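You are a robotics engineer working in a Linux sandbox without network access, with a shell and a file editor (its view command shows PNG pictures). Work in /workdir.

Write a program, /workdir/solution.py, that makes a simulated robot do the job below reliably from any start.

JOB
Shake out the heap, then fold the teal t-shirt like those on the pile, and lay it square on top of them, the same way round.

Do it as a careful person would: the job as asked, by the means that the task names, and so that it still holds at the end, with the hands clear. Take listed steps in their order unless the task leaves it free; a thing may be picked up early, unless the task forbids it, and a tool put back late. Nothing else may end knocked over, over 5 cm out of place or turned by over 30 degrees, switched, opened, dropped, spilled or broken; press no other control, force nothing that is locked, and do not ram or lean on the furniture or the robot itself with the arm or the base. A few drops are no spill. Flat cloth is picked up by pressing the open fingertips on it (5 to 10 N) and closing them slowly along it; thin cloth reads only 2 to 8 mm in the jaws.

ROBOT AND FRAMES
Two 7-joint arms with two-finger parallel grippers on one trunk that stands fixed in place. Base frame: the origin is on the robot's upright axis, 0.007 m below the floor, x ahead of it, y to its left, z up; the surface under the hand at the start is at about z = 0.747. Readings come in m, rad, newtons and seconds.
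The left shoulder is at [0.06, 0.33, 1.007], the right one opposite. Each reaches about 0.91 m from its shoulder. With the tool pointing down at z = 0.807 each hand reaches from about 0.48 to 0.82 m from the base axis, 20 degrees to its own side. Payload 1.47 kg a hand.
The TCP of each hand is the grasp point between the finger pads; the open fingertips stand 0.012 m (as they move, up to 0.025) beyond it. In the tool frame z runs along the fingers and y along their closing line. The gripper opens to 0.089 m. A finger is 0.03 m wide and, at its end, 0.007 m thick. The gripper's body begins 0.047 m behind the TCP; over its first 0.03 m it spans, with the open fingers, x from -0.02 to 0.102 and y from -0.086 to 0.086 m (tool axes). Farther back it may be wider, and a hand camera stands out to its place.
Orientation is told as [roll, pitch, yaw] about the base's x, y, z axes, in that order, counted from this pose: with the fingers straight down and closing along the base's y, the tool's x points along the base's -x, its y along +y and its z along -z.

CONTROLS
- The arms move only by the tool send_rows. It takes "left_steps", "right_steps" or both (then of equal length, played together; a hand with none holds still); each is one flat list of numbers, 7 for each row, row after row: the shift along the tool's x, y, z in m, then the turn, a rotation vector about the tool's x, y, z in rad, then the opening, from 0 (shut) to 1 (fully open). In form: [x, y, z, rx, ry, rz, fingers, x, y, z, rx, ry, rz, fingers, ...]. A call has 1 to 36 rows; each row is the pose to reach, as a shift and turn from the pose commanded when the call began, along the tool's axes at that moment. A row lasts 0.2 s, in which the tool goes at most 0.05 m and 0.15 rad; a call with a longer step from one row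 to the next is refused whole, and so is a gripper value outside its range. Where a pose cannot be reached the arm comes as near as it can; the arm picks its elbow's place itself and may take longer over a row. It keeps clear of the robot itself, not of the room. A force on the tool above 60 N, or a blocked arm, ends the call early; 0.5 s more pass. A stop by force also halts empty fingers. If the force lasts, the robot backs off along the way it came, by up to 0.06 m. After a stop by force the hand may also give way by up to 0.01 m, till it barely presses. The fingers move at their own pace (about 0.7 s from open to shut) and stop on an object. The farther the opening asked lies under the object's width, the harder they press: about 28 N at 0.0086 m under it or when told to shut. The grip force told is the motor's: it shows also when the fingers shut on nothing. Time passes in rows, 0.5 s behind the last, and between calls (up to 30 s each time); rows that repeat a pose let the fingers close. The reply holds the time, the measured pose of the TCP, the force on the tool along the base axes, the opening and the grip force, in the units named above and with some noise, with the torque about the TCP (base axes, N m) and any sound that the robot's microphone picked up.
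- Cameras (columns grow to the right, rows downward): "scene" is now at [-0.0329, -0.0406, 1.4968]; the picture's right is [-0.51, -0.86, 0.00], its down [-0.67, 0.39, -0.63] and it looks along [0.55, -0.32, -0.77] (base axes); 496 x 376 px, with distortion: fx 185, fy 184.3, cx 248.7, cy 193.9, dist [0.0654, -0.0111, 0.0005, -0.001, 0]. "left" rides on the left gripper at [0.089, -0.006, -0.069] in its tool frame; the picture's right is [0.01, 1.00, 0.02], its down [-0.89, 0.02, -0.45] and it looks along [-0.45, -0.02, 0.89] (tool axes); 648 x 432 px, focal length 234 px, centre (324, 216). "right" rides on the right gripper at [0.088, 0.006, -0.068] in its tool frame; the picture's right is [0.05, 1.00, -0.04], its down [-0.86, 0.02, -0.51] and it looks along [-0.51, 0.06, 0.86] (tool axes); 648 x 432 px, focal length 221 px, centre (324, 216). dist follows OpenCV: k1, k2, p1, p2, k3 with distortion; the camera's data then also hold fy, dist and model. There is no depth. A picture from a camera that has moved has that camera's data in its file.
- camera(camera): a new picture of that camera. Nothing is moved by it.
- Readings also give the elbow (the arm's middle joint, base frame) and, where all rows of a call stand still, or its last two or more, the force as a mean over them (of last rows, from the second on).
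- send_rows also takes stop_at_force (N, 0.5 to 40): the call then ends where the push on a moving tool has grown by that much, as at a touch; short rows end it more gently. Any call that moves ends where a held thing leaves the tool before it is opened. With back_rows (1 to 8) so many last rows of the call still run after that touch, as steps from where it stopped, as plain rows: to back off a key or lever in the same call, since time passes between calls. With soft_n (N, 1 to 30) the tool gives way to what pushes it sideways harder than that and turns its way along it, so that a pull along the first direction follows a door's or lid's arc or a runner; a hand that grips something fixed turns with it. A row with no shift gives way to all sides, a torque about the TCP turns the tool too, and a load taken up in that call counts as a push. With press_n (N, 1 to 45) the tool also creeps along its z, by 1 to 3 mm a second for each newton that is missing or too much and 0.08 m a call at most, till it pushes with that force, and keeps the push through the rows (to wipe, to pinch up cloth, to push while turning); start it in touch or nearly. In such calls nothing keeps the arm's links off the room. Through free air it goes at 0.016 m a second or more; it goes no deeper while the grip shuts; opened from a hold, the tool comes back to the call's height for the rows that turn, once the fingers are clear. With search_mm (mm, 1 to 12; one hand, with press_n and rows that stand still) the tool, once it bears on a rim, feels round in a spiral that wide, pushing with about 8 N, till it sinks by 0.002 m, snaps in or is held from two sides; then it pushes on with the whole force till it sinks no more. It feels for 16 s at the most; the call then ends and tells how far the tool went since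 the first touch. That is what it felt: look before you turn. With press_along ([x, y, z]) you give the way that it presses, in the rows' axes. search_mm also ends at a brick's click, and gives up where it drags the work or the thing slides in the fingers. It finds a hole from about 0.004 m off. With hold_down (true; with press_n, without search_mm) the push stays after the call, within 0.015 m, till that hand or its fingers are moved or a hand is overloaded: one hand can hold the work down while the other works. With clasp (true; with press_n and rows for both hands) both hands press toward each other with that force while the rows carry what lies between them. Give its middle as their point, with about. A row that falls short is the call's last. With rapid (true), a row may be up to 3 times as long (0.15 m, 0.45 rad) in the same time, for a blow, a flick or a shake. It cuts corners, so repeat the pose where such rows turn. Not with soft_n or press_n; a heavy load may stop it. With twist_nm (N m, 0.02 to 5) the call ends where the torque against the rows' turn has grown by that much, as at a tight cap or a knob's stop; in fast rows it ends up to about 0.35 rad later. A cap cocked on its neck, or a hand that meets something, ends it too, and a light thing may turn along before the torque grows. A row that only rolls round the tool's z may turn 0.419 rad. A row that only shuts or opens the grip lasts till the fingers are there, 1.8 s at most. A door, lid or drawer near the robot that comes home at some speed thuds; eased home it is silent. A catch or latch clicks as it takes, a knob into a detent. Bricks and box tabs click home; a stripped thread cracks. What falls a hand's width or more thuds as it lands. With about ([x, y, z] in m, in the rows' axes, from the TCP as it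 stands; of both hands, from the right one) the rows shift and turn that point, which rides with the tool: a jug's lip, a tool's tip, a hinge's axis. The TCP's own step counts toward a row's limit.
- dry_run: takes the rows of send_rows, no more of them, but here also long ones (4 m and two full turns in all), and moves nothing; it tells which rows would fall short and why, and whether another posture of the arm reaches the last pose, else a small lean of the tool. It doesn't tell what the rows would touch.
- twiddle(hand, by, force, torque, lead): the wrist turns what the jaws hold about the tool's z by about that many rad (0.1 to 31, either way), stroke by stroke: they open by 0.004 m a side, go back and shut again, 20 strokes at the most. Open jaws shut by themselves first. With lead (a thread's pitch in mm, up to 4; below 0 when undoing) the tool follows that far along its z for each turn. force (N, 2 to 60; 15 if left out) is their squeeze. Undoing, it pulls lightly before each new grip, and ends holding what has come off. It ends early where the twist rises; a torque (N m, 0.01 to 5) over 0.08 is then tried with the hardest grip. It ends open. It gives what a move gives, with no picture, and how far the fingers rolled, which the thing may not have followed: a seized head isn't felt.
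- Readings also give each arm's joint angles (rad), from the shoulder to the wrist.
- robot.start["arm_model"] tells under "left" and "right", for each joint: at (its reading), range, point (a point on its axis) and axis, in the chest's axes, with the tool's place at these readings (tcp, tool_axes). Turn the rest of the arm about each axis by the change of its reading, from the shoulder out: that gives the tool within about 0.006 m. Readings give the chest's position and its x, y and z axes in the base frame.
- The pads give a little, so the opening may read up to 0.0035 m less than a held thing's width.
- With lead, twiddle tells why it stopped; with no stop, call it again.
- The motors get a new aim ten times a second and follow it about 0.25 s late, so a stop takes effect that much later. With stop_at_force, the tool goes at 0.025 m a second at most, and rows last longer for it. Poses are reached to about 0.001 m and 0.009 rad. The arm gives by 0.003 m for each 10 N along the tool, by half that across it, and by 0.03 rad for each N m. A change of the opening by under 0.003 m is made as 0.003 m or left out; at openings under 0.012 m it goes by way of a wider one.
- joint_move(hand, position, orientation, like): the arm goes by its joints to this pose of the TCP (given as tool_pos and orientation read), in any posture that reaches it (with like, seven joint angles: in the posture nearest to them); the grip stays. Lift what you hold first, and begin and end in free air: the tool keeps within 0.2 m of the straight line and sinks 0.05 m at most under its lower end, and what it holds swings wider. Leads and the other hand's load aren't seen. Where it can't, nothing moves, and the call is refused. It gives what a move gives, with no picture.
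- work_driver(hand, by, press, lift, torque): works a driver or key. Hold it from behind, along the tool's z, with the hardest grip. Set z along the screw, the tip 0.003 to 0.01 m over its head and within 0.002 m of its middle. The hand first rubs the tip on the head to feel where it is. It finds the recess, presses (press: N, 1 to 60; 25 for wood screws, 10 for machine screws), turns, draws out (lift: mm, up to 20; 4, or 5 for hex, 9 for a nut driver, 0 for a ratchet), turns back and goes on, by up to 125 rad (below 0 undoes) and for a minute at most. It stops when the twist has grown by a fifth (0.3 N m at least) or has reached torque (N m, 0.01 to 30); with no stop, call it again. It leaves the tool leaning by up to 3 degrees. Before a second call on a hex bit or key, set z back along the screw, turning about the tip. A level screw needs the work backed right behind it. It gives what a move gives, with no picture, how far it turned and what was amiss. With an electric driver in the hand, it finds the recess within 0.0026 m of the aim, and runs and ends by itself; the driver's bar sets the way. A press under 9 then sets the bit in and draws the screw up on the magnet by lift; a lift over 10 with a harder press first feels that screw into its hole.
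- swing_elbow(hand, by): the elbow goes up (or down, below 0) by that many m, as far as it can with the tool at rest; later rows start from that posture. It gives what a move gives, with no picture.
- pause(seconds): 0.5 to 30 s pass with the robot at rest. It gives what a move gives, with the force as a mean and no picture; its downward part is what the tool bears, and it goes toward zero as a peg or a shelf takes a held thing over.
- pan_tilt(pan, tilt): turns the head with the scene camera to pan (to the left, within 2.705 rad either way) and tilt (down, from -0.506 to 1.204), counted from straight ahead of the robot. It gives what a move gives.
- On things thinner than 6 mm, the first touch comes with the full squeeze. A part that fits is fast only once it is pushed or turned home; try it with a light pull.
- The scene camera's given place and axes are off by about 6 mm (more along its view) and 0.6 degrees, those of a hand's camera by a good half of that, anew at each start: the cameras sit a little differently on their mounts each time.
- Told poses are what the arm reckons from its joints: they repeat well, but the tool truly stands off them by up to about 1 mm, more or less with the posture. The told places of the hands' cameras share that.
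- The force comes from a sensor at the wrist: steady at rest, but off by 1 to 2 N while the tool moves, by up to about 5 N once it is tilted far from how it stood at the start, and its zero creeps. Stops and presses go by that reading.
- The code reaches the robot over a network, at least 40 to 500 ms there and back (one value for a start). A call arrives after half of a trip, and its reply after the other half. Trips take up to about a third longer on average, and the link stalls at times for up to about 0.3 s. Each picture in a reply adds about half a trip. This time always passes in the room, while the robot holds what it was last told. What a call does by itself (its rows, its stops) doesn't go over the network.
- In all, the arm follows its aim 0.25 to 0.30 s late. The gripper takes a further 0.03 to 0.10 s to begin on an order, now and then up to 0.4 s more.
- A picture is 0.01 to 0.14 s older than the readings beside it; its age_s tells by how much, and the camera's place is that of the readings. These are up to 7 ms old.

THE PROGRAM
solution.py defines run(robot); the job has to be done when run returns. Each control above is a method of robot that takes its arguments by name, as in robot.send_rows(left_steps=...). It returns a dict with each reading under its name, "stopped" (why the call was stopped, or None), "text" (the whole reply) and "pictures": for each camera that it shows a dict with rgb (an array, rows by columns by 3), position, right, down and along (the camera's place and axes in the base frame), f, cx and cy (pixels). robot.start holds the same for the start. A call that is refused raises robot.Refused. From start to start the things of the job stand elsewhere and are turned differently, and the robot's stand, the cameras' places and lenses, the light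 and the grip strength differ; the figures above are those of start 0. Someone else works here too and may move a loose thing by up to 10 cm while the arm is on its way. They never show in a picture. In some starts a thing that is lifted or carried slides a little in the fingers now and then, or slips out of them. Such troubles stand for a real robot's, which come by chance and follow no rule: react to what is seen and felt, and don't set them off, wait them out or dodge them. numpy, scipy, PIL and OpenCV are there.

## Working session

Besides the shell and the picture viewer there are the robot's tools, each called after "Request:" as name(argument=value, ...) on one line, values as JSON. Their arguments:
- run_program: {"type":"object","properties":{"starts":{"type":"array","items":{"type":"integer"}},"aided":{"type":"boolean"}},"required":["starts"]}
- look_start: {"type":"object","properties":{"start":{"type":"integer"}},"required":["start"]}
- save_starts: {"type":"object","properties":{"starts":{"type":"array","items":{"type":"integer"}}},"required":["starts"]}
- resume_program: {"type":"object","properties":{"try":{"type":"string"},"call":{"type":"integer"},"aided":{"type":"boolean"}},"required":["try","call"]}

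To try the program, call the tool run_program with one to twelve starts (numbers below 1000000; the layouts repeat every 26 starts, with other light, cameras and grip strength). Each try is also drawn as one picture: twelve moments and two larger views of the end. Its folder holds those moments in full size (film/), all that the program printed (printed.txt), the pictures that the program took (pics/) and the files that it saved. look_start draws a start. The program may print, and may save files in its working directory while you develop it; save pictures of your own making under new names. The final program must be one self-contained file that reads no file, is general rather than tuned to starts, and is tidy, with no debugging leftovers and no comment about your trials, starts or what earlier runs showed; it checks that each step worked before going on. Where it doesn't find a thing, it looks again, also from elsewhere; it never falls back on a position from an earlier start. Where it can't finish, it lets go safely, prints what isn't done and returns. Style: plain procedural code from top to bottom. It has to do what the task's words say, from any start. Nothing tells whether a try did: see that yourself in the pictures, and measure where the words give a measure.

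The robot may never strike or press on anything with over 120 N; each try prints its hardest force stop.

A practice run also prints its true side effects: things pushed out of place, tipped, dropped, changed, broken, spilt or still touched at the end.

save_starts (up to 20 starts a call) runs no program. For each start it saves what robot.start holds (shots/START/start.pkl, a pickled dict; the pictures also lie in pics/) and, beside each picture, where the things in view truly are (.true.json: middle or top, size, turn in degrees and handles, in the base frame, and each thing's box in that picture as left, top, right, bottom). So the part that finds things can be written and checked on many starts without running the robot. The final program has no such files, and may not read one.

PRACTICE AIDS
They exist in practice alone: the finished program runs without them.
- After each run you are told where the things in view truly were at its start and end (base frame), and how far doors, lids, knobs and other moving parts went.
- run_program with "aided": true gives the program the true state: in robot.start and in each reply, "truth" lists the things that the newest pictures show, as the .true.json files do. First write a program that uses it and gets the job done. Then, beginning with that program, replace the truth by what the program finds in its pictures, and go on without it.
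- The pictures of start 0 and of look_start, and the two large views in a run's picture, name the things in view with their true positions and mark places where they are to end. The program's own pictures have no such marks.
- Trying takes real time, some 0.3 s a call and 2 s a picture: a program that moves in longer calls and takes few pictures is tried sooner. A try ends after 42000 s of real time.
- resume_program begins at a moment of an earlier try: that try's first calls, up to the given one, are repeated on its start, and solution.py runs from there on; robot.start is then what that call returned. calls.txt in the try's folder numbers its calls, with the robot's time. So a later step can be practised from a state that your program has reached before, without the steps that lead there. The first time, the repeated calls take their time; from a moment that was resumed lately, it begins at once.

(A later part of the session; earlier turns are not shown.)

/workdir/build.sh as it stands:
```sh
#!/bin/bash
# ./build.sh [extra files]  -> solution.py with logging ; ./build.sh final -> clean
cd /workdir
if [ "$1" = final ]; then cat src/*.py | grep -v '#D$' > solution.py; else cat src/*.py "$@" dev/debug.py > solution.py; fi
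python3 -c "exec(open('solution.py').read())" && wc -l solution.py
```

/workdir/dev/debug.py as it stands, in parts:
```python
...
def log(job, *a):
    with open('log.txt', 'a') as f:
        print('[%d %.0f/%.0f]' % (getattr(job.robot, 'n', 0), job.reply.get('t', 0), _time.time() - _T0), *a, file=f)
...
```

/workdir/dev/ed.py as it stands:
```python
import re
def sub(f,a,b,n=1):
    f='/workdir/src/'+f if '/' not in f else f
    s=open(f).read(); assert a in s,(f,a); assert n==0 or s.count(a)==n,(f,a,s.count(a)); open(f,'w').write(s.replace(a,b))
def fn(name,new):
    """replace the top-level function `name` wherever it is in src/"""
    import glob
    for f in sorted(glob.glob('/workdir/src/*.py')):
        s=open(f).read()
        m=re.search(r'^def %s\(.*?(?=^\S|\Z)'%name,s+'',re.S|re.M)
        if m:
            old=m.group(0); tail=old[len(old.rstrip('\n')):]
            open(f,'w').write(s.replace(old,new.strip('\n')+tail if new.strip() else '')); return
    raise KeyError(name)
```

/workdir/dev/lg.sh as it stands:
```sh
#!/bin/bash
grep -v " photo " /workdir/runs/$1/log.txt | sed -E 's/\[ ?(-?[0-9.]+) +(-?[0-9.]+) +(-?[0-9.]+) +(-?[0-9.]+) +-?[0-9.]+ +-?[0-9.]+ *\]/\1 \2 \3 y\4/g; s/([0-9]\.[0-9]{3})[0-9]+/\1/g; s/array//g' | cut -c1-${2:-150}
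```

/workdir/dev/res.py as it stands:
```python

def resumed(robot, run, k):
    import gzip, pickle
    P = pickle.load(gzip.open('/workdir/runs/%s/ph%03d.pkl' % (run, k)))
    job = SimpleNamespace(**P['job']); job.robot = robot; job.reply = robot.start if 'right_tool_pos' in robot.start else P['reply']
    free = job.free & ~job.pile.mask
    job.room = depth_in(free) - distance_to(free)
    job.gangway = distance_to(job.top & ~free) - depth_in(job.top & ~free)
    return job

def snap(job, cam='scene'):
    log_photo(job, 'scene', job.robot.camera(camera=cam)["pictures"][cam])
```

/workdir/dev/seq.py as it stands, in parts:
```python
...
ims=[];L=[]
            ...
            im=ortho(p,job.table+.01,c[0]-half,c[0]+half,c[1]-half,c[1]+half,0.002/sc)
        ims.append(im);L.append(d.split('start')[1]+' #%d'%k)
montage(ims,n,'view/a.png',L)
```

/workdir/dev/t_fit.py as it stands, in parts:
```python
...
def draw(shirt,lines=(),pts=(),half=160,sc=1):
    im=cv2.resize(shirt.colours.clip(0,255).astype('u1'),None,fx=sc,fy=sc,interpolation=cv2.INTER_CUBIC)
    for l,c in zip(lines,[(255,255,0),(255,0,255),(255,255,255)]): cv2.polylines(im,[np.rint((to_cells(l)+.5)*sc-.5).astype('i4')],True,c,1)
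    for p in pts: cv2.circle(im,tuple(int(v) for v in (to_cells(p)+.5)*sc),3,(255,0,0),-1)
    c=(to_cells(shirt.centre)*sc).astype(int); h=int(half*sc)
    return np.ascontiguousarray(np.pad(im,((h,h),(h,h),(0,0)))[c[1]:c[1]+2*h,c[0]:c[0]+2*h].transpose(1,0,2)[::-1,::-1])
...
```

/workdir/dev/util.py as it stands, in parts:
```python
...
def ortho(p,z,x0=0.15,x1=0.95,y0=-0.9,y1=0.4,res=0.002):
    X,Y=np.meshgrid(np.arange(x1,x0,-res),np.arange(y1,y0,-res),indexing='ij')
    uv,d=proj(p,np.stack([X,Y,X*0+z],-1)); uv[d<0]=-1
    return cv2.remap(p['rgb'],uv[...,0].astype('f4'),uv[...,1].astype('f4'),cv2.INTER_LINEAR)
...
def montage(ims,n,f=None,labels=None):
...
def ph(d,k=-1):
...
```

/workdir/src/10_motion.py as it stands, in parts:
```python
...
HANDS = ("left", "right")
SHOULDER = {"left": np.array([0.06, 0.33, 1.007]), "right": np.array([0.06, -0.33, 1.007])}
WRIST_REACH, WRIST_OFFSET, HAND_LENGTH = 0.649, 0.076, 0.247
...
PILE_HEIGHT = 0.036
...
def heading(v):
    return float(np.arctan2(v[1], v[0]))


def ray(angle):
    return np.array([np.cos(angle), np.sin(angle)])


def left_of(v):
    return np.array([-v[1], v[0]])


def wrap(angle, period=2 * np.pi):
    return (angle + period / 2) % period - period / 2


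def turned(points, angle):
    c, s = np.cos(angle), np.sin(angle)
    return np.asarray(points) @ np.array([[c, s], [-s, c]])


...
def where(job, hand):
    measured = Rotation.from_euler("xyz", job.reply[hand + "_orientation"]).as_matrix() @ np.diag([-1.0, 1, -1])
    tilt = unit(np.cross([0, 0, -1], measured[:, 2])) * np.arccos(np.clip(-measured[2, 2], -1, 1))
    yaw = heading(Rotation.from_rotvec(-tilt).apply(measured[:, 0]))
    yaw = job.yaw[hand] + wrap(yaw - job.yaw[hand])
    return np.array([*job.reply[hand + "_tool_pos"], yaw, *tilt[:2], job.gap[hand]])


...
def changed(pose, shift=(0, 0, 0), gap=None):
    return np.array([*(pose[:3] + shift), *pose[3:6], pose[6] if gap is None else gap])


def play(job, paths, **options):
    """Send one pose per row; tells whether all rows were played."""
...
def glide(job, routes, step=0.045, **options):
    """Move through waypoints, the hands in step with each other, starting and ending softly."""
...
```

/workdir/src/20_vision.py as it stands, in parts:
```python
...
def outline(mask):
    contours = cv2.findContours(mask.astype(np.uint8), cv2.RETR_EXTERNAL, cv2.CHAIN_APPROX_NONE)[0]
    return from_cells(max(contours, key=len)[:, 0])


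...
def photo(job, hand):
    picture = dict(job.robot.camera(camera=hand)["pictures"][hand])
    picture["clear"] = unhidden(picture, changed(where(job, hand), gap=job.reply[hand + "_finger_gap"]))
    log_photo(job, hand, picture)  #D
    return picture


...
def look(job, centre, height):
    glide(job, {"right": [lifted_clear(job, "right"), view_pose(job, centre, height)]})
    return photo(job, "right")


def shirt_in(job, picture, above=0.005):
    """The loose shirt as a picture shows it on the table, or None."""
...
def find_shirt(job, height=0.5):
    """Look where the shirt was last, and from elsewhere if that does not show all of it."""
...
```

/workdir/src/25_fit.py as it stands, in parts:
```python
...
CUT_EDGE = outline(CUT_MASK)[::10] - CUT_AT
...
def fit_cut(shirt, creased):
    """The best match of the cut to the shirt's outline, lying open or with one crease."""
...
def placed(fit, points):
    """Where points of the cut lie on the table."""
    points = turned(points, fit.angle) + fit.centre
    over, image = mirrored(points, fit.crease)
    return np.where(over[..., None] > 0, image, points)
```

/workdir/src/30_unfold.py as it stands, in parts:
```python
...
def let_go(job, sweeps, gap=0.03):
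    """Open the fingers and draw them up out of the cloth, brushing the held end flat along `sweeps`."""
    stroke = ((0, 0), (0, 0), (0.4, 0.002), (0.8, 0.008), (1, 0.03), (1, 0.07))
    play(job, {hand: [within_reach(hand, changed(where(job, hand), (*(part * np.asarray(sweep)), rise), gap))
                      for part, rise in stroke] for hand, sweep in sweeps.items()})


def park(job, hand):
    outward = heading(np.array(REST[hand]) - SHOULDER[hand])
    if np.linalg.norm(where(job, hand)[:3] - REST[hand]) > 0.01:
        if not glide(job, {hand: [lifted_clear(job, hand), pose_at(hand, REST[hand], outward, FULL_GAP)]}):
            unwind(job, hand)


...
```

```bash
cd /workdir && cat > dev/e6.py <<'EOF'

def tip_pose(hand, tip, yaw, gap, lean=0.0, roll=0.0):
    a, b = [v.ravel() for v in np.meshgrid(lean + np.arange(-1, 1.01, .04), roll + np.arange(-1, 1.01, .04))]
    toward = a[:, None] * ray(yaw) + b[:, None] * left_of(ray(yaw))
    tilt = np.linalg.norm(toward, axis=1)
    along = np.column_stack([toward * np.sinc(tilt / np.pi)[:, None], -np.cos(tilt)])
    tcp = np.asarray(tip) - 0.025 * along + np.outer(0.012 * np.abs(np.sin(a)) + (0.006 + gap / 2) * np.abs(np.sin(b)), [0, 0, 1])
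    wrist = tcp - HAND_LENGTH * along - SHOULDER[hand]
    axial = (wrist * along).sum(-1)
    spare = WRIST_REACH - np.hypot(axial, np.sqrt((wrist ** 2).sum(-1) - axial ** 2) - WRIST_OFFSET)
    k = np.argmin((a - lean) ** 2 + 4 * (b - roll) ** 2 + 300 * np.maximum(0.014 - spare, 0))
    return np.array([*tcp[k], yaw, *(-left_of(toward[k])), gap])

def pair_at(job, middle, line, span, height, gap=0.0, roll=0.0):
    return {h: tip_pose(h, [*(middle + s * span / 2 * ray(line)), job.table + height], line, gap, l, roll) for h, s, l in zip(HANDS, (-1, 1), (0.25, -0.1))}

def move2(job, stations, mover=glide, **options):
    poses = [pair_at(job, *s) for s in stations]
    return mover(job, {h: [p[h] for p in poses] for h in HANDS}, **options)

def slide(job, point, yaw, target, turn, force=4, gap=0.07):
    down = tip_pose('right', [*point, job.table + 0.014], yaw, gap)
    glide(job, {'right': [changed(down, (0, 0, 0.1)), down]})
    n = int(max(np.linalg.norm(target - point) / 0.015, abs(turn) / 0.08)) + 1
    play(job, {'right': [down] * 4 + [tip_pose('right', [*(point + k * (target - point)), job.table + 0.014], yaw + k * turn, gap) for k in np.linspace(0, 1, n)]}, press_n=force)
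    glide(job, {'right': [changed(where(job, 'right'), (0, 0, 0.08))]})

def box_of(shirt, along):
    edge = outline(shirt.mask)
    angle = heading(along)
    angle += wrap(np.radians(cv2.minAreaRect(edge.astype(np.float32))[2]) - angle, np.pi / 2)
    along = ray(angle)
    local = turned(edge, -angle)
    low, high = np.percentile(local[:, 0], [4, 99])
    ends = []
    for sel in (local[:, 0] < low + 0.06, local[:, 0] > high - 0.08):
        ends.append(np.percentile(local[sel, 1], [6, 94]))
    return along, low, high, ends

def pinch2(job, edge_mid, out, line, span, bite, gap, shift=0.5, h=0.008, force=7, roll=0.0):
    def st(g, z):
        return (edge_mid + (gap / 2 - bite - (gap - g) * shift) * out, line, span, z, g, roll * -np.sign(out @ left_of(ray(line))))
    s = st(gap, 0.15)
    move2(job, [(s[0], line, span + 0.1, 0.18, gap), st(gap, 0.08), st(gap, 0.03), st(gap, h)])
    move2(job, [st(g, h) for g in (gap, gap, gap, *np.linspace(gap, 0, int(gap / 0.007) + 1), 0)], play, press_n=force)

def half2(job, shirt, along, bite=0.03, arch=0.85):
    along, low, high, ends = box_of(shirt, along)
    across = left_of(along)
    line = -np.pi / 2 + wrap(heading(across) + np.pi / 2, np.pi)
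    hem = low * along + ends[0].mean() * across
    top = (high - 0.02) * along + ends[1].mean() * across
    span = np.ptp(ends[0]) - 0.04
    log(job, 'strip', high - low, np.ptp(ends, axis=1), heading(along))
    pinch2(job, hem, -along, line, span, bite, 0.04)
    a, b = hem + bite * along, top - bite * along
    r = np.linalg.norm(b - a) / 2
    route = [(a + (b - a) * (1 - np.cos(p)) / 2, line, span, 0.006 + 0.014 * p / np.pi + arch * r * np.sin(p)) for p in np.linspace(0, np.pi, 9)[1:]]
    move2(job, route[:4]); snap(job)
    move2(job, route[4:]); snap(job)
    let_go(job, dict.fromkeys(HANDS, 0.04 * along))
    park(job, 'left')
    return along

def transfer2(job, shirt, along, bite=0.05, gap=0.055, roll=0.07):
    along, low, high, ends = box_of(shirt, along)
    across = left_of(along)
    line = -np.pi / 2 + wrap(heading(across) + np.pi / 2, np.pi)
    top = high * along + ends[1].mean() * across
    span = np.ptp(ends[1]) - 0.04
    log(job, 'packet', high - low, np.ptp(ends, axis=1), heading(along))
    pinch2(job, top, along, line, span, bite, gap, roll=roll); snap(job)
    hang = high - low - bite
    toward, line2 = ray(job.pile.angle), job.pile.angle - np.pi / 2
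    end = job.pile.centre + ((high - low) / 2 - bite) * toward
    here = top - bite * along
    P = PILE_HEIGHT
    move2(job, [(here - 0.2 * hang * along, line, span, 0.6 * hang), (here - 0.8 * hang * along, line, span, P + hang + 0.05)]); snap(job)
    move2(job, [(end - (hang + 0.02) * toward, line2, span, P + hang + 0.05)]); snap(job)
    move2(job, [(end - back * toward, line2, span, P + rise) for back, rise in ((hang, hang), (0.6 * hang, 0.72 * hang), (0.2 * hang, 0.35 * hang), (0, 0.015))], step=0.03); snap(job)
    let_go(job, dict.fromkeys(HANDS, 0.05 * toward), 0.035)
    park(job, 'left')
    look(job, job.pile.centre, 0.4); snap(job)
EOF
cat > dev/x.py <<'EOF'

def run(robot):
    job = resumed(robot, '007_start1', 17)
    shirt = shirt_in(job, photo(job, 'right'))
    along, low, high, ends = box_of(shirt, np.array([0, -1.]))
    slide(job, shirt.centre, heading(along) + np.pi / 2, np.array([0.51, -0.22]), -1.4)
    shirt = find_shirt(job, 0.5)
    along = half2(job, shirt, np.array([-1., 0]))
    job.shirt_at = shirt.centre + 0.1 * along
    transfer2(job, find_shirt(job, 0.4), along)
EOF
./build.sh dev/res.py dev/e6.py dev/x.py
```

```text
1107 solution.py
```

Request:
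resume_program(try="007_start1", call=92, aided=true)

```text
start 1: the program ran to its end; ended at 364 s after 30 calls; force stops 0; side effects: none; picture: runs/010_start1/film.png
truly, at the start (base frame, m): teal t-shirt middle [0.458, -0.329, 0.783], its own corners (two of the hem, then the upper outer ends) [[0.451, -0.254, 0.749], [0.445, -0.296, 0.749], [0.455, -0.374, 0.749], [0.514, -0.23, 0.749]], the middle of its top edge [0.512, -0.347, 0.749], 20% lying open; folded teal t-shirt middle [0.511, 0.082, 0.778]; folded teal t-shirt middle [0.509, 0.09, 0.758]
truly, at the end (base frame, m): teal t-shirt middle [0.594, -0.072, 0.773], its own corners (two of the hem, then the upper outer ends) [[0.497, -0.054, 0.767], [0.564, -0.102, 0.753], [0.633, -0.181, 0.773], [0.646, -0.014, 0.749]], the middle of its top edge [0.701, 0.021, 0.789], 27% lying open; folded teal t-shirt middle [0.521, 0.059, 0.775]; folded teal t-shirt middle [0.511, 0.086, 0.757]
```

```bash
cd /workdir; python3 dev/seq.py 1.4 6 0.23 010_start1; dev/lg.sh 010_start1 220 | grep -E "press|packet|strip|!!|Error"; tail -1 runs/010_start1/log.txt
```

```text
[3 304/57]  mv r 0.51 -0.22 0.77 y-1.449 F[-0.5, -1.0, 4.4] g69.8:1 {'press_n': 4} 
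[6 310/75] strip 0.185 [0.367 0.367] 2.555
[8 319/113]  mv l 0.64 -0.128 0.777 y-2.16 F[1.1, -0.7, 6.9] g2.2:20 r 0.458 -0.404 0.776 y-2.156 F[-0.2, -0.6, 7.1] g3.6:21 {'press_n': 7} 
[16 334/204] packet 0.171 [0.358 0.379] 2.515
[18 344/260]  mv l 0.545 -0.065 0.778 y-2.2 F[-0.4, 0.8, 1.8] g0.0:0 r 0.344 -0.346 0.775 y-2.199 F[-0.9, 0.9, 3.6] g7.2:14 {'press_n': 7} 
[30 364/456] photo 11 scene {'own_corners': [[0.497, -0.054, 0.767], [0.564, -0.102, 0.753], [0.633, -0.181, 0.773], [0.646, -0.014, 0.749]], 'neck': [0.701, 0.021, 0.789], 'lies_open': 0.27, 'top_z': 0.82}
```

View /workdir/view/a.png

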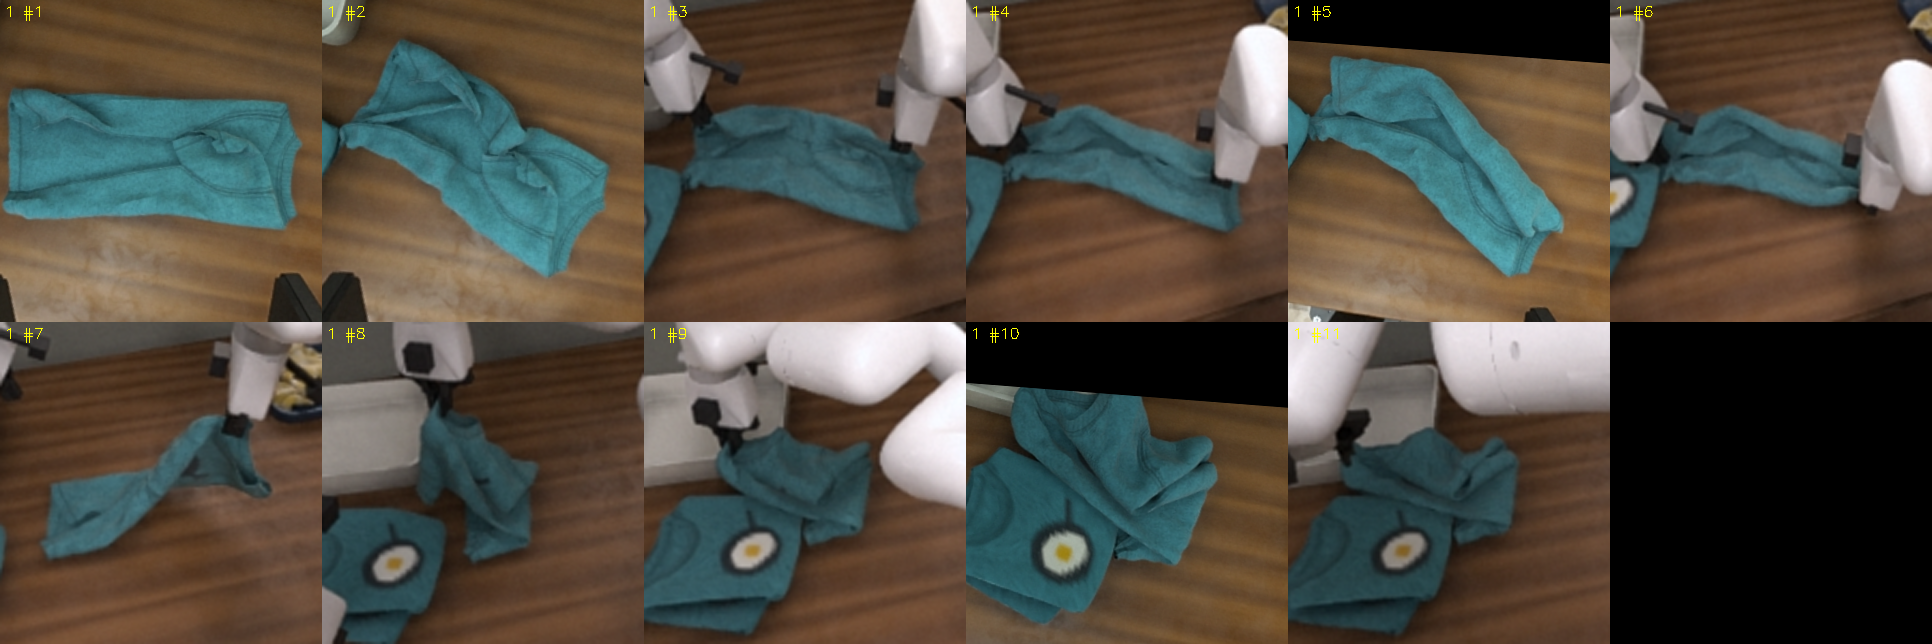

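```bash
cd /workdir && python3 - <<'EOF'
import sys; sys.path.insert(0,'dev')
from ed import *
f='/workdir/dev/e6.py'
sub(f,"def half2(job, shirt, along, bite=0.03, arch=0.85):","def half2(job, shirt, along, drag, bite=0.03, arch=0.9):")
sub(f,"line = -np.pi / 2 + wrap(heading(across) + np.pi / 2, np.pi)","line = -np.pi / 2 + wrap(heading(across) + np.pi / 2)",2)
sub(f,"""    a, b = hem + bite * along, top - bite * along
""","""    a, b = hem + (bite - drag) * along, top - (bite + drag) * along
""")
sub(f,"    move2(job, route[:4]); snap(job)\n","    move2(job, [(hem + (bite + .01) * along, line, span, 0.06)] + route[1:4]); snap(job); photo(job, 'right')\n")
EOF
cat > dev/x.py <<'EOF'

def run(robot):
    job = resumed(robot, '007_start1', 17)
    shirt = shirt_in(job, photo(job, 'right'))
    along = half2(job, shirt, np.array([0, -1.]), 0.11)
    job.shirt_at = shirt.centre
    transfer2(job, find_shirt(job, 0.4), along)
EOF
./build.sh dev/res.py dev/e6.py dev/x.py
```

```text
1104 solution.py
```

Request:
resume_program(try="007_start1", call=92, aided=true)

```text
start 1: the program ran to its end; ended at 328 s after 14 calls; force stops 0; side effects: none; picture: runs/011_start1/film.png
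truly, at the start (base frame, m): teal t-shirt middle [0.458, -0.329, 0.783], its own corners (two of the hem, then the upper outer ends) [[0.451, -0.254, 0.749], [0.445, -0.296, 0.749], [0.455, -0.374, 0.749], [0.514, -0.23, 0.749]], the middle of its top edge [0.512, -0.347, 0.749], 20% lying open; folded teal t-shirt middle [0.511, 0.082, 0.778]; folded teal t-shirt middle [0.509, 0.09, 0.758]
truly, at the end (base frame, m): teal t-shirt middle [0.499, -0.296, 0.761], its own corners (two of the hem, then the upper outer ends) [[0.451, -0.378, 0.769], [0.544, -0.331, 0.759], [0.455, -0.337, 0.753], [0.502, -0.322, 0.769]], the middle of its top edge [0.468, -0.419, 0.75], 29% lying open; yellow towel middle [0.634, -0.761, 0.774], its own corners [[0.601, -0.643, 0.786], [0.612, -0.709, 0.753], [0.576, -0.832, 0.776], [0.746, -0.753, 0.786]], 22% lying open; blue enamel dish middle [0.63, -0.779, 0.765], turned -99.0 degrees
s(**steps, **options)
                ~~~~~~~~~~~~~~~~~~~^^^^^^^^^^^^^^^^^^^^
  File "solution.py", line 1093, in f
    out = getattr(s.r, k)(**kw)
           ~~~~~~~~~~~~^^
Refused: row 1 steps farther than a row can; nothing moved
```

```bash
cd /workdir; python3 dev/seq.py 1.5 6 0.21 011_start1; dev/lg.sh 011_start1 260 | grep -E "press|packet|strip|!!|Error"; tail -1 runs/011_start1/log.txt
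```

```text
[1 296/5] strip 0.419 [0.185 0.183] -1.619
[3 303/41]  mv l 0.444 -0.114 0.779 y-0.046 F[-0.8, 2.3, 6.7] g3.6:21 r 0.594 -0.119 0.777 y-0.046 F[-0.2, 2.2, 6.0] g2.5:8 {'press_n': 7} 
[12 322/140] packet 0.248 [0.193 0.183] -1.653
[13 328/145]  mv l 0.358 -0.368 0.965 y-0.09 F[-1.3, 1.1, 2.1] g54.4:0 r 0.616 -0.418 0.953 y-0.088 F[-0.5, 0.4, 0.1] g53.6:0  !! None ['left hand out of reach, approached as far as the arm can: row 16 (row 16: the arm would meet the other arm; short by 0.024 
    move2(job, [st(g, h) for g in (gap, gap, gap, *np.linspace(gap, 0, int(gap / 0.007) + 1), 0)], play, press_n=force)
Refused: row 1 steps farther than a row can; nothing moved
```

View /workdir/view/a.png

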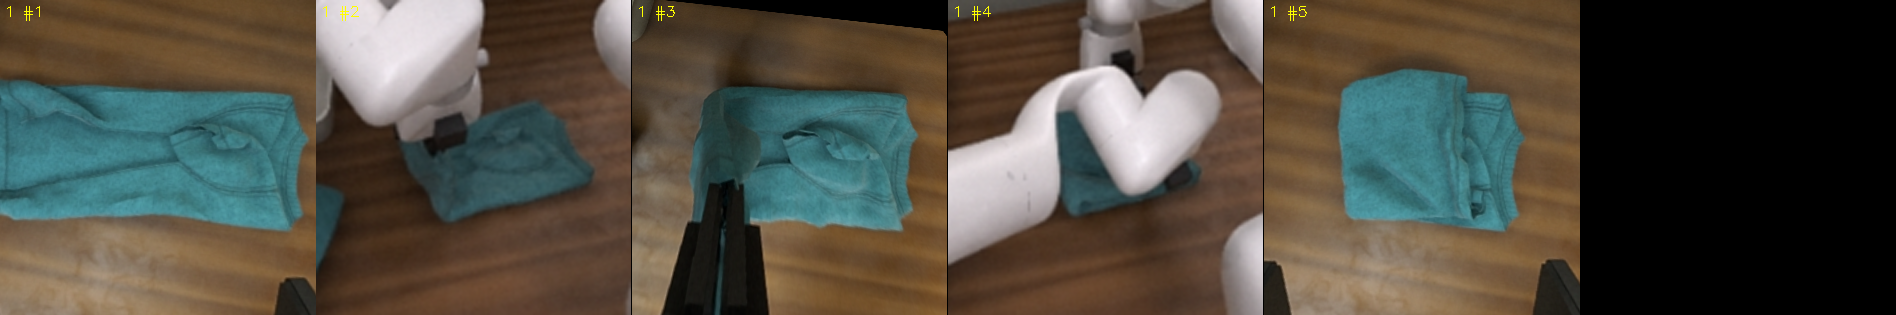

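```bash
cd /workdir && cat >> dev/e6.py <<'EOF'

def slide2(job, middle, line, span, target, turn, force=4, gap=0.06):
    move2(job, [(middle, line, span, 0.15, gap), (middle, line, span, 0.04, gap), (middle, line, span, 0.01, gap)])
    n = int((np.linalg.norm(target - middle) + abs(turn) * span / 2) / 0.018) + 2
    move2(job, [(middle + k * (target - middle), line + k * turn, span + 0.006 * min(1, 4 * k), 0.01, gap) for k in (0, 0, 0, *np.linspace(0, 1, n))], play, press_n=force)
    glide(job, {h: [changed(where(job, h), (0, 0, 0.08))] for h in HANDS})
    park(job, 'left')
EOF
cat > dev/x.py <<'EOF'

def run(robot):
    job = resumed(robot, '007_start1', 17)
    shirt = shirt_in(job, photo(job, 'right'))
    along, low, high, ends = box_of(shirt, np.array([0, -1.]))
    slide2(job, shirt.centre - 0.01 * along, heading(along), 0.31, np.array([0.50, -0.27]), -1.15)
    shirt = find_shirt(job, 0.5)
    along = half2(job, shirt, ray(np.pi + .4), 0.0)
    job.shirt_at = shirt.centre + 0.1 * along
    transfer2(job, find_shirt(job, 0.4), along)
EOF
./build.sh dev/res.py dev/e6.py dev/x.py
```

```text
1114 solution.py
```

Request:
resume_program(try="007_start1", call=92, aided=true)

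```text
start 1: the program ran to its end; ended at 368 s after 32 calls; force stops 0; side effects: none; picture: runs/012_start1/film.png
truly, at the start (base frame, m): teal t-shirt middle [0.458, -0.329, 0.783], its own corners (two of the hem, then the upper outer ends) [[0.451, -0.254, 0.749], [0.445, -0.296, 0.749], [0.455, -0.374, 0.749], [0.514, -0.23, 0.749]], the middle of its top edge [0.512, -0.347, 0.749], 20% lying open; folded teal t-shirt middle [0.511, 0.082, 0.778]; folded teal t-shirt middle [0.509, 0.09, 0.758]
truly, at the end (base frame, m): teal t-shirt middle [0.509, 0.072, 0.799], its own corners (two of the hem, then the upper outer ends) [[0.515, 0.185, 0.815], [0.579, 0.101, 0.796], [0.489, 0.106, 0.805], [0.513, 0.063, 0.794]], the middle of its top edge [0.535, 0.164, 0.81], 27% lying open; folded teal t-shirt middle [0.511, 0.082, 0.776]; folded teal t-shirt middle [0.509, 0.09, 0.757]; white basket middle [0.793, 0.06, 0.778], turned -106.0 degrees
```

```bash
cd /workdir; python3 dev/seq.py 1.5 6 0.21 012_start1; dev/lg.sh 012_start1 260 | grep -E "press|packet|strip|!!|Error"; tail -1 runs/012_start1/log.txt
```

```text
[3 305/50]  mv l 0.638 -0.211 0.783 y-2.778 F[-0.6, 0.8, 2.2] g59.0:1 r 0.352 -0.327 0.774 y-2.774 F[0.7, -0.6, 4.2] g59.8:1 {'press_n': 4} 
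[7 318/70] strip 0.423 [0.182 0.183] -2.740
[9 325/106]  mv l 0.624 -0.125 0.778 y-1.171 F[0.6, 1.3, 5.5] g2.9:9 r 0.683 -0.261 0.778 y-1.168 F[0.0, 0.7, 6.6] g2.9:9 {'press_n': 7} 
[18 341/193] packet 0.232 [0.188 0.194] -2.782
[20 349/245]  mv l 0.307 -0.26 0.78 y-1.21 F[-1.9, -0.1, 6.4] g5.8:16 r 0.365 -0.409 0.778 y-1.213 F[-2.0, 0.0, 6.8] g6.1:17 {'press_n': 7} 
[32 368/446] photo 12 scene {'own_corners': [[0.515, 0.185, 0.815], [0.579, 0.101, 0.796], [0.489, 0.106, 0.805], [0.513, 0.063, 0.794]], 'neck': [0.535, 0.164, 0.81], 'lies_open': 0.27, 'top_z': 0.827}
```

View /workdir/view/a.png

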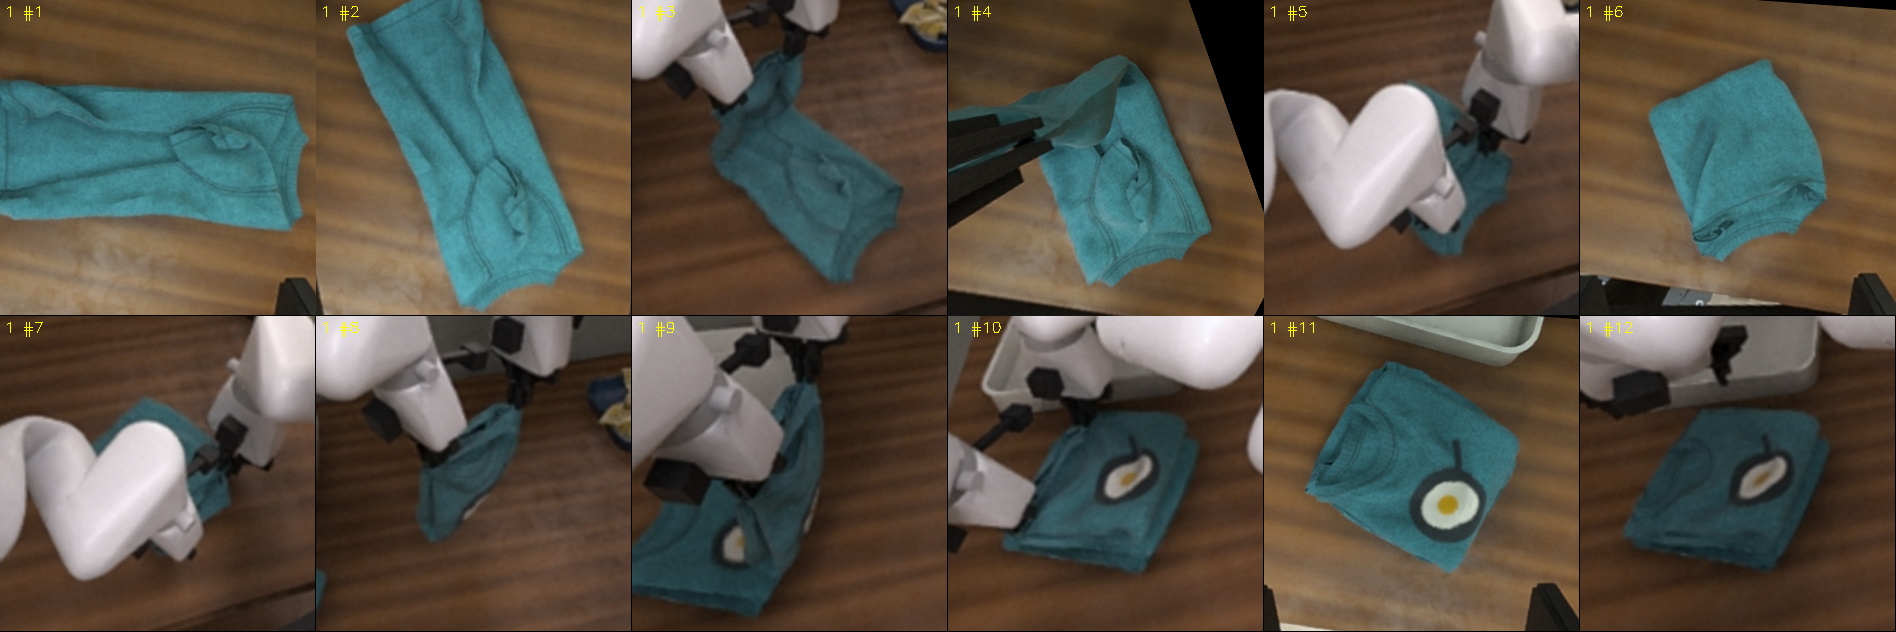

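```bash
cd /workdir && ls runs/012_start1/film; python3 - <<'EOF'
import sys; sys.path.insert(0,'dev')
from util import *
P=pickle.load(gzip.open('runs/012_start1/ph011.pkl'))
for t in P['truth']: print(t)
p=P['picture']; c=P['truth'][0]['centre']
a=ortho(p,.81,c[0]-.17,c[0]+.17,c[1]-.17,c[1]+.17,.0006)
im=cv2.imread('runs/012_start1/film.png')[...,::-1]; print(im.shape)
h=im.shape[0]
b=im[int(h*.58):]
b=cv2.resize(b,None,fx=a.shape[0]/b.shape[0],fy=a.shape[0]/b.shape[0])
cv2.imwrite('view/a.png',np.hstack([a,b[:a.shape[0]]])[...,::-1])
EOF
```

```text
00_292s.png
01_312s.png
02_328s.png
03_331s.png
04_349s.png
05_350s.png
06_350s.png
07_352s.png
08_355s.png
09_359s.png
10_368s.png
11_368s.png
{'name': 'teal t-shirt', 'centre': [0.509, 0.072, 0.799], 'corners': [[0.387, 0.045, 0.801], [0.542, -0.043, 0.793], [0.638, 0.114, 0.8], [0.482, 0.215, 0.792]], 'top_z': 0.827, 'own_corners': [[0.515, 0.185, 0.815], [0.579, 0.101, 0.796], [0.489, 0.106, 0.805], [0.513, 0.063, 0.794]], 'lies_open': 0.27, 'neck': [0.535, 0.164, 0.81]}
{'name': 'folded teal t-shirt', 'centre': [0.511, 0.082, 0.776], 'corners': [[0.391, 0.026, 0.778], [0.506, -0.053, 0.776], [0.639, 0.103, 0.779], [0.484, 0.207, 0.767]], 'top_z': 0.788}
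{'name': 'folded teal t-shirt', 'centre': [0.509, 0.09, 0.757], 'corners': [[0.387, 0.04, 0.761], [0.498, -0.043, 0.759], [0.636, 0.105, 0.763], [0.488, 0.216, 0.765]], 'top_z': 0.768}
(1000, 1280, 3)
```

View /workdir/view/a.png

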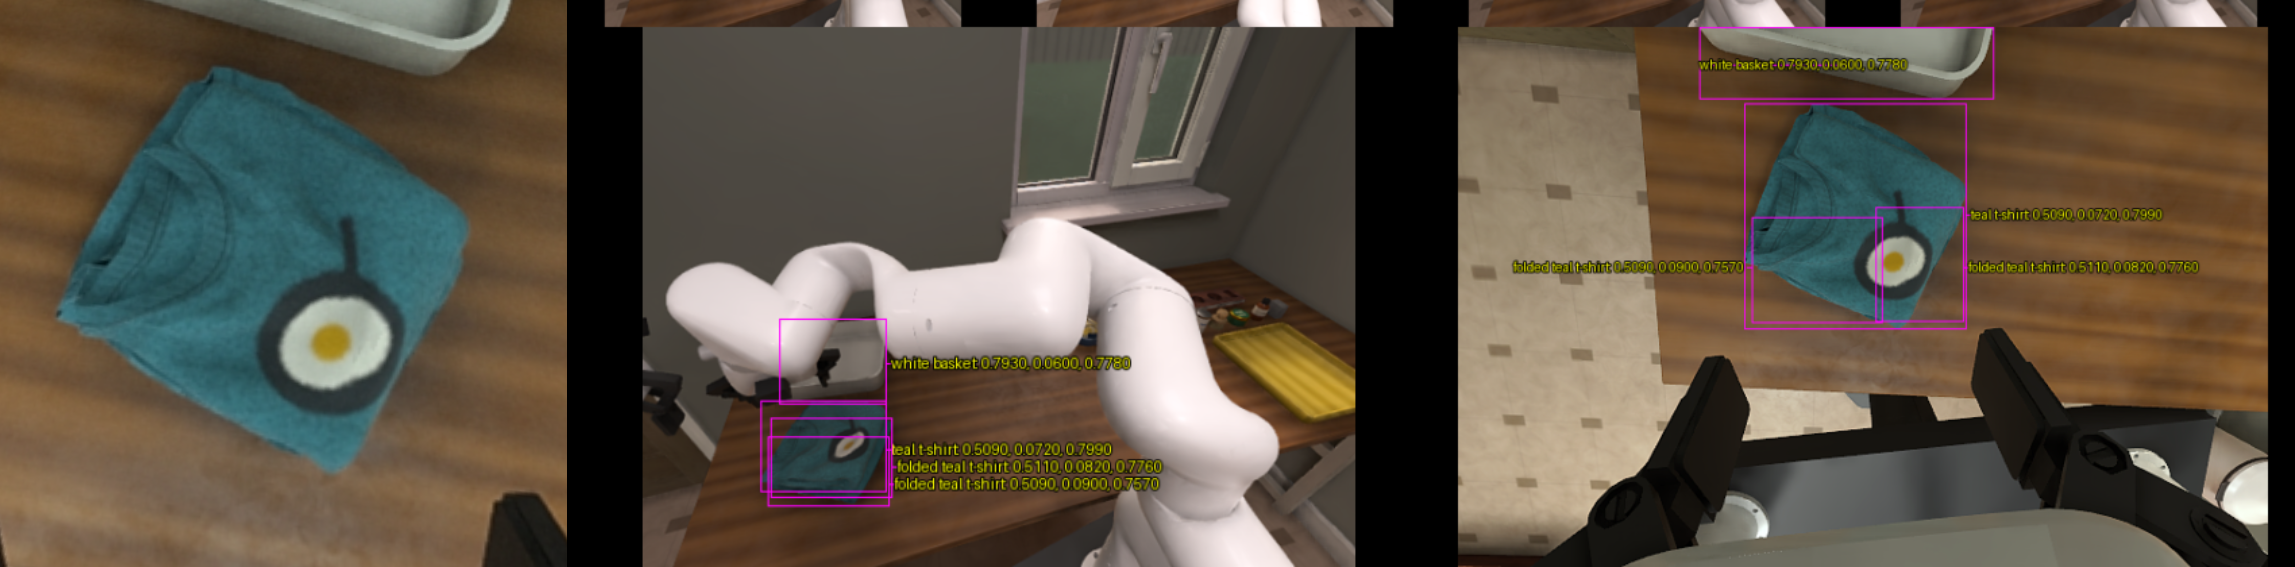

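```bash
cd /workdir && python3 - <<'EOF'
import re
s=open('dev/seq.py').read()
s=s.replace("        ims.append(im)","""            if T and os.environ.get('MARK'):
                for q,col in zip(T[0]['own_corners']+[T[0]['neck']],[(255,0,0)]*2+[(255,255,0)]*2+[(255,255,255)]):
                    cv2.circle(im,(int((c[1]+half-q[1])/.002*sc),int((c[0]+half-q[0])/.002*sc)),3,col,1)
        ims.append(im)""")
open('dev/seq.py','w').write(s)
EOF
MARK=1 python3 dev/seq.py 1.0 7 0.27 007_start4:4:10 007_start9:4:10 007_start12:4:10
```

```text
(no output)
```

View /workdir/view/a.png

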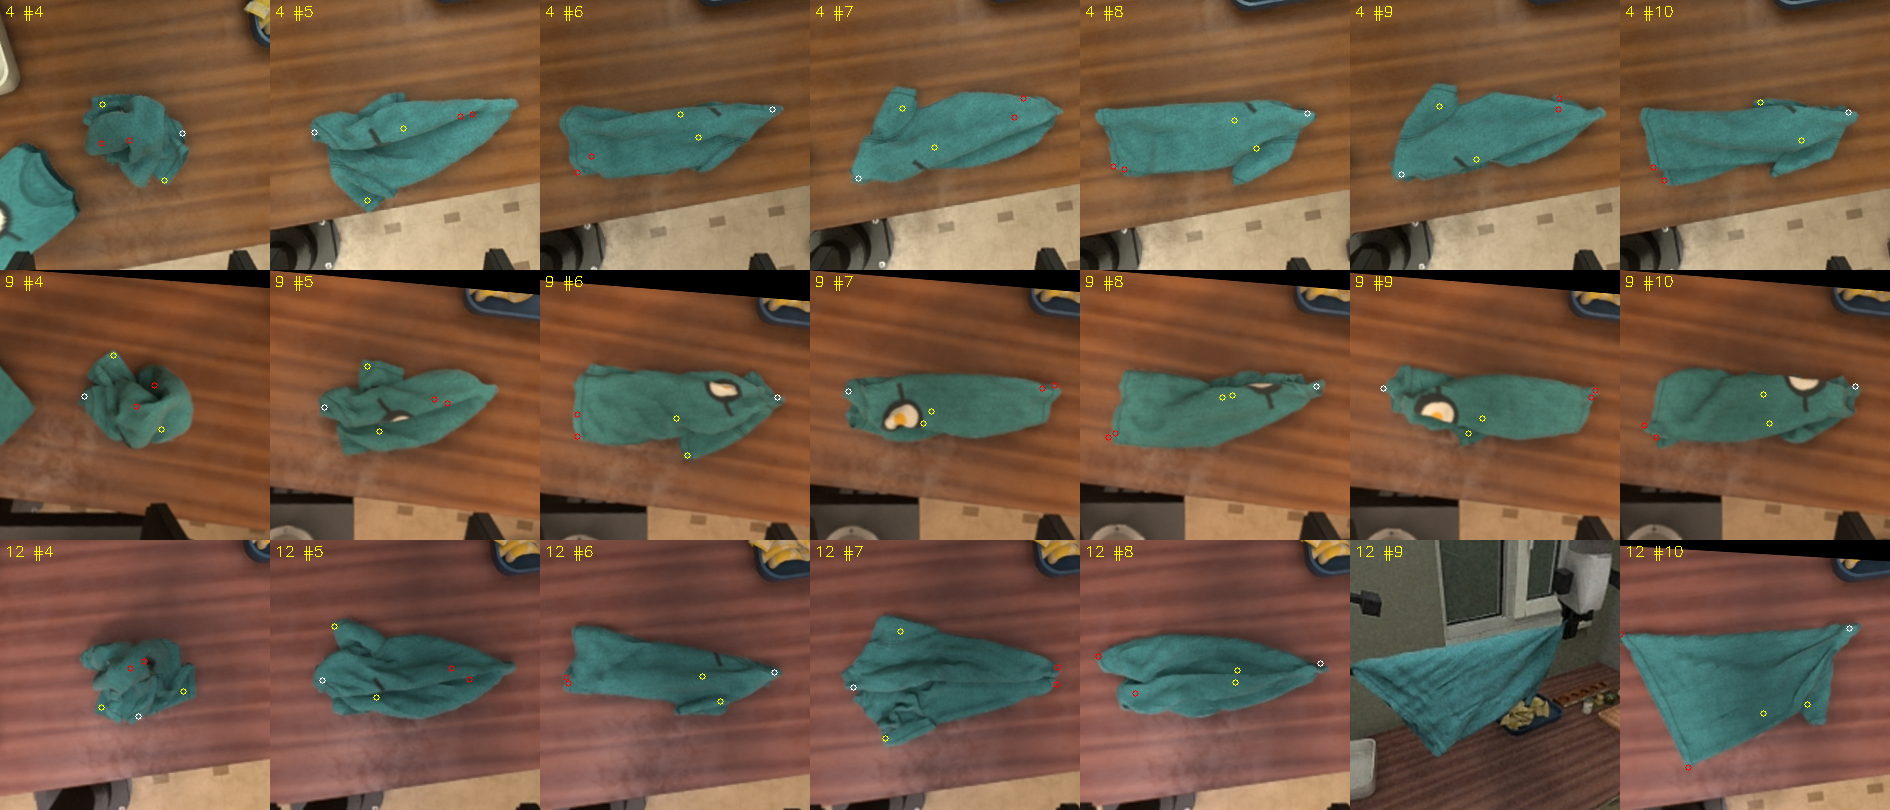

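```bash
cd /workdir && cat > dev/data.py <<'EOF'
from t_fit import *
def states(runs):
    """(name, kind, job, shirt, truth); kind: heap, rope, laid"""
    out=[]
    for d in sorted(sum([glob.glob(f'runs/{r}_*') for r in runs],[])):
        txt=open(d+'/log.txt').read()
        prev=0;kind='heap';last=None
        for m in re.finditer(r'photo (\d+) (\w+)',txt):
            seg=txt[prev:m.start()]; prev=m.end(); k=int(m[1])
            if m[2]!='right' or k<4: last=m[2]; continue
            if last=='scene': kind='laid'
            elif "'rapid'" in seg: kind='rope'
            elif k>4: last='right'; continue
            last='right'
            job,p,T=ph(d[5:],k)
            if not hasattr(job,'pile'): continue
            sh=shirt_in(job,p)
            if sh and T: sh.colours=sh.colours.astype('u1'); out.append(('%s:%s#%d'%(d[7],d.split('start')[1],k),kind,sh,T))
    return out
if __name__=='__main__':
    S=states(sys.argv[1:]); pickle.dump(S,open('/tmp/states.pkl','wb')); print([(k,sum(s[1]==k for s in S)) for k in ('heap','rope','laid')])
EOF
python3 dev/data.py 006 007; cat > dev/a.py <<'EOF'
from t_fit import *
ims=[];L=[]
for n,k,sh,T in pickle.load(open('/tmp/states.pkl','rb')):
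    if k!='laid': continue
    f=fit_cut(sh,True)
    im=draw(sh,[placed(f,CUT_EDGE)],[q[:2] for q in T['own_corners'][:2]],half=145,sc=.95)
    ims.append(im);L.append('%s %.1f'%(n,1000*f.error))
montage(ims,7,'view/a.png',L)
EOF
python3 dev/a.py
```

```text
[('heap', 20), ('rope', 47), ('laid', 42)]
```

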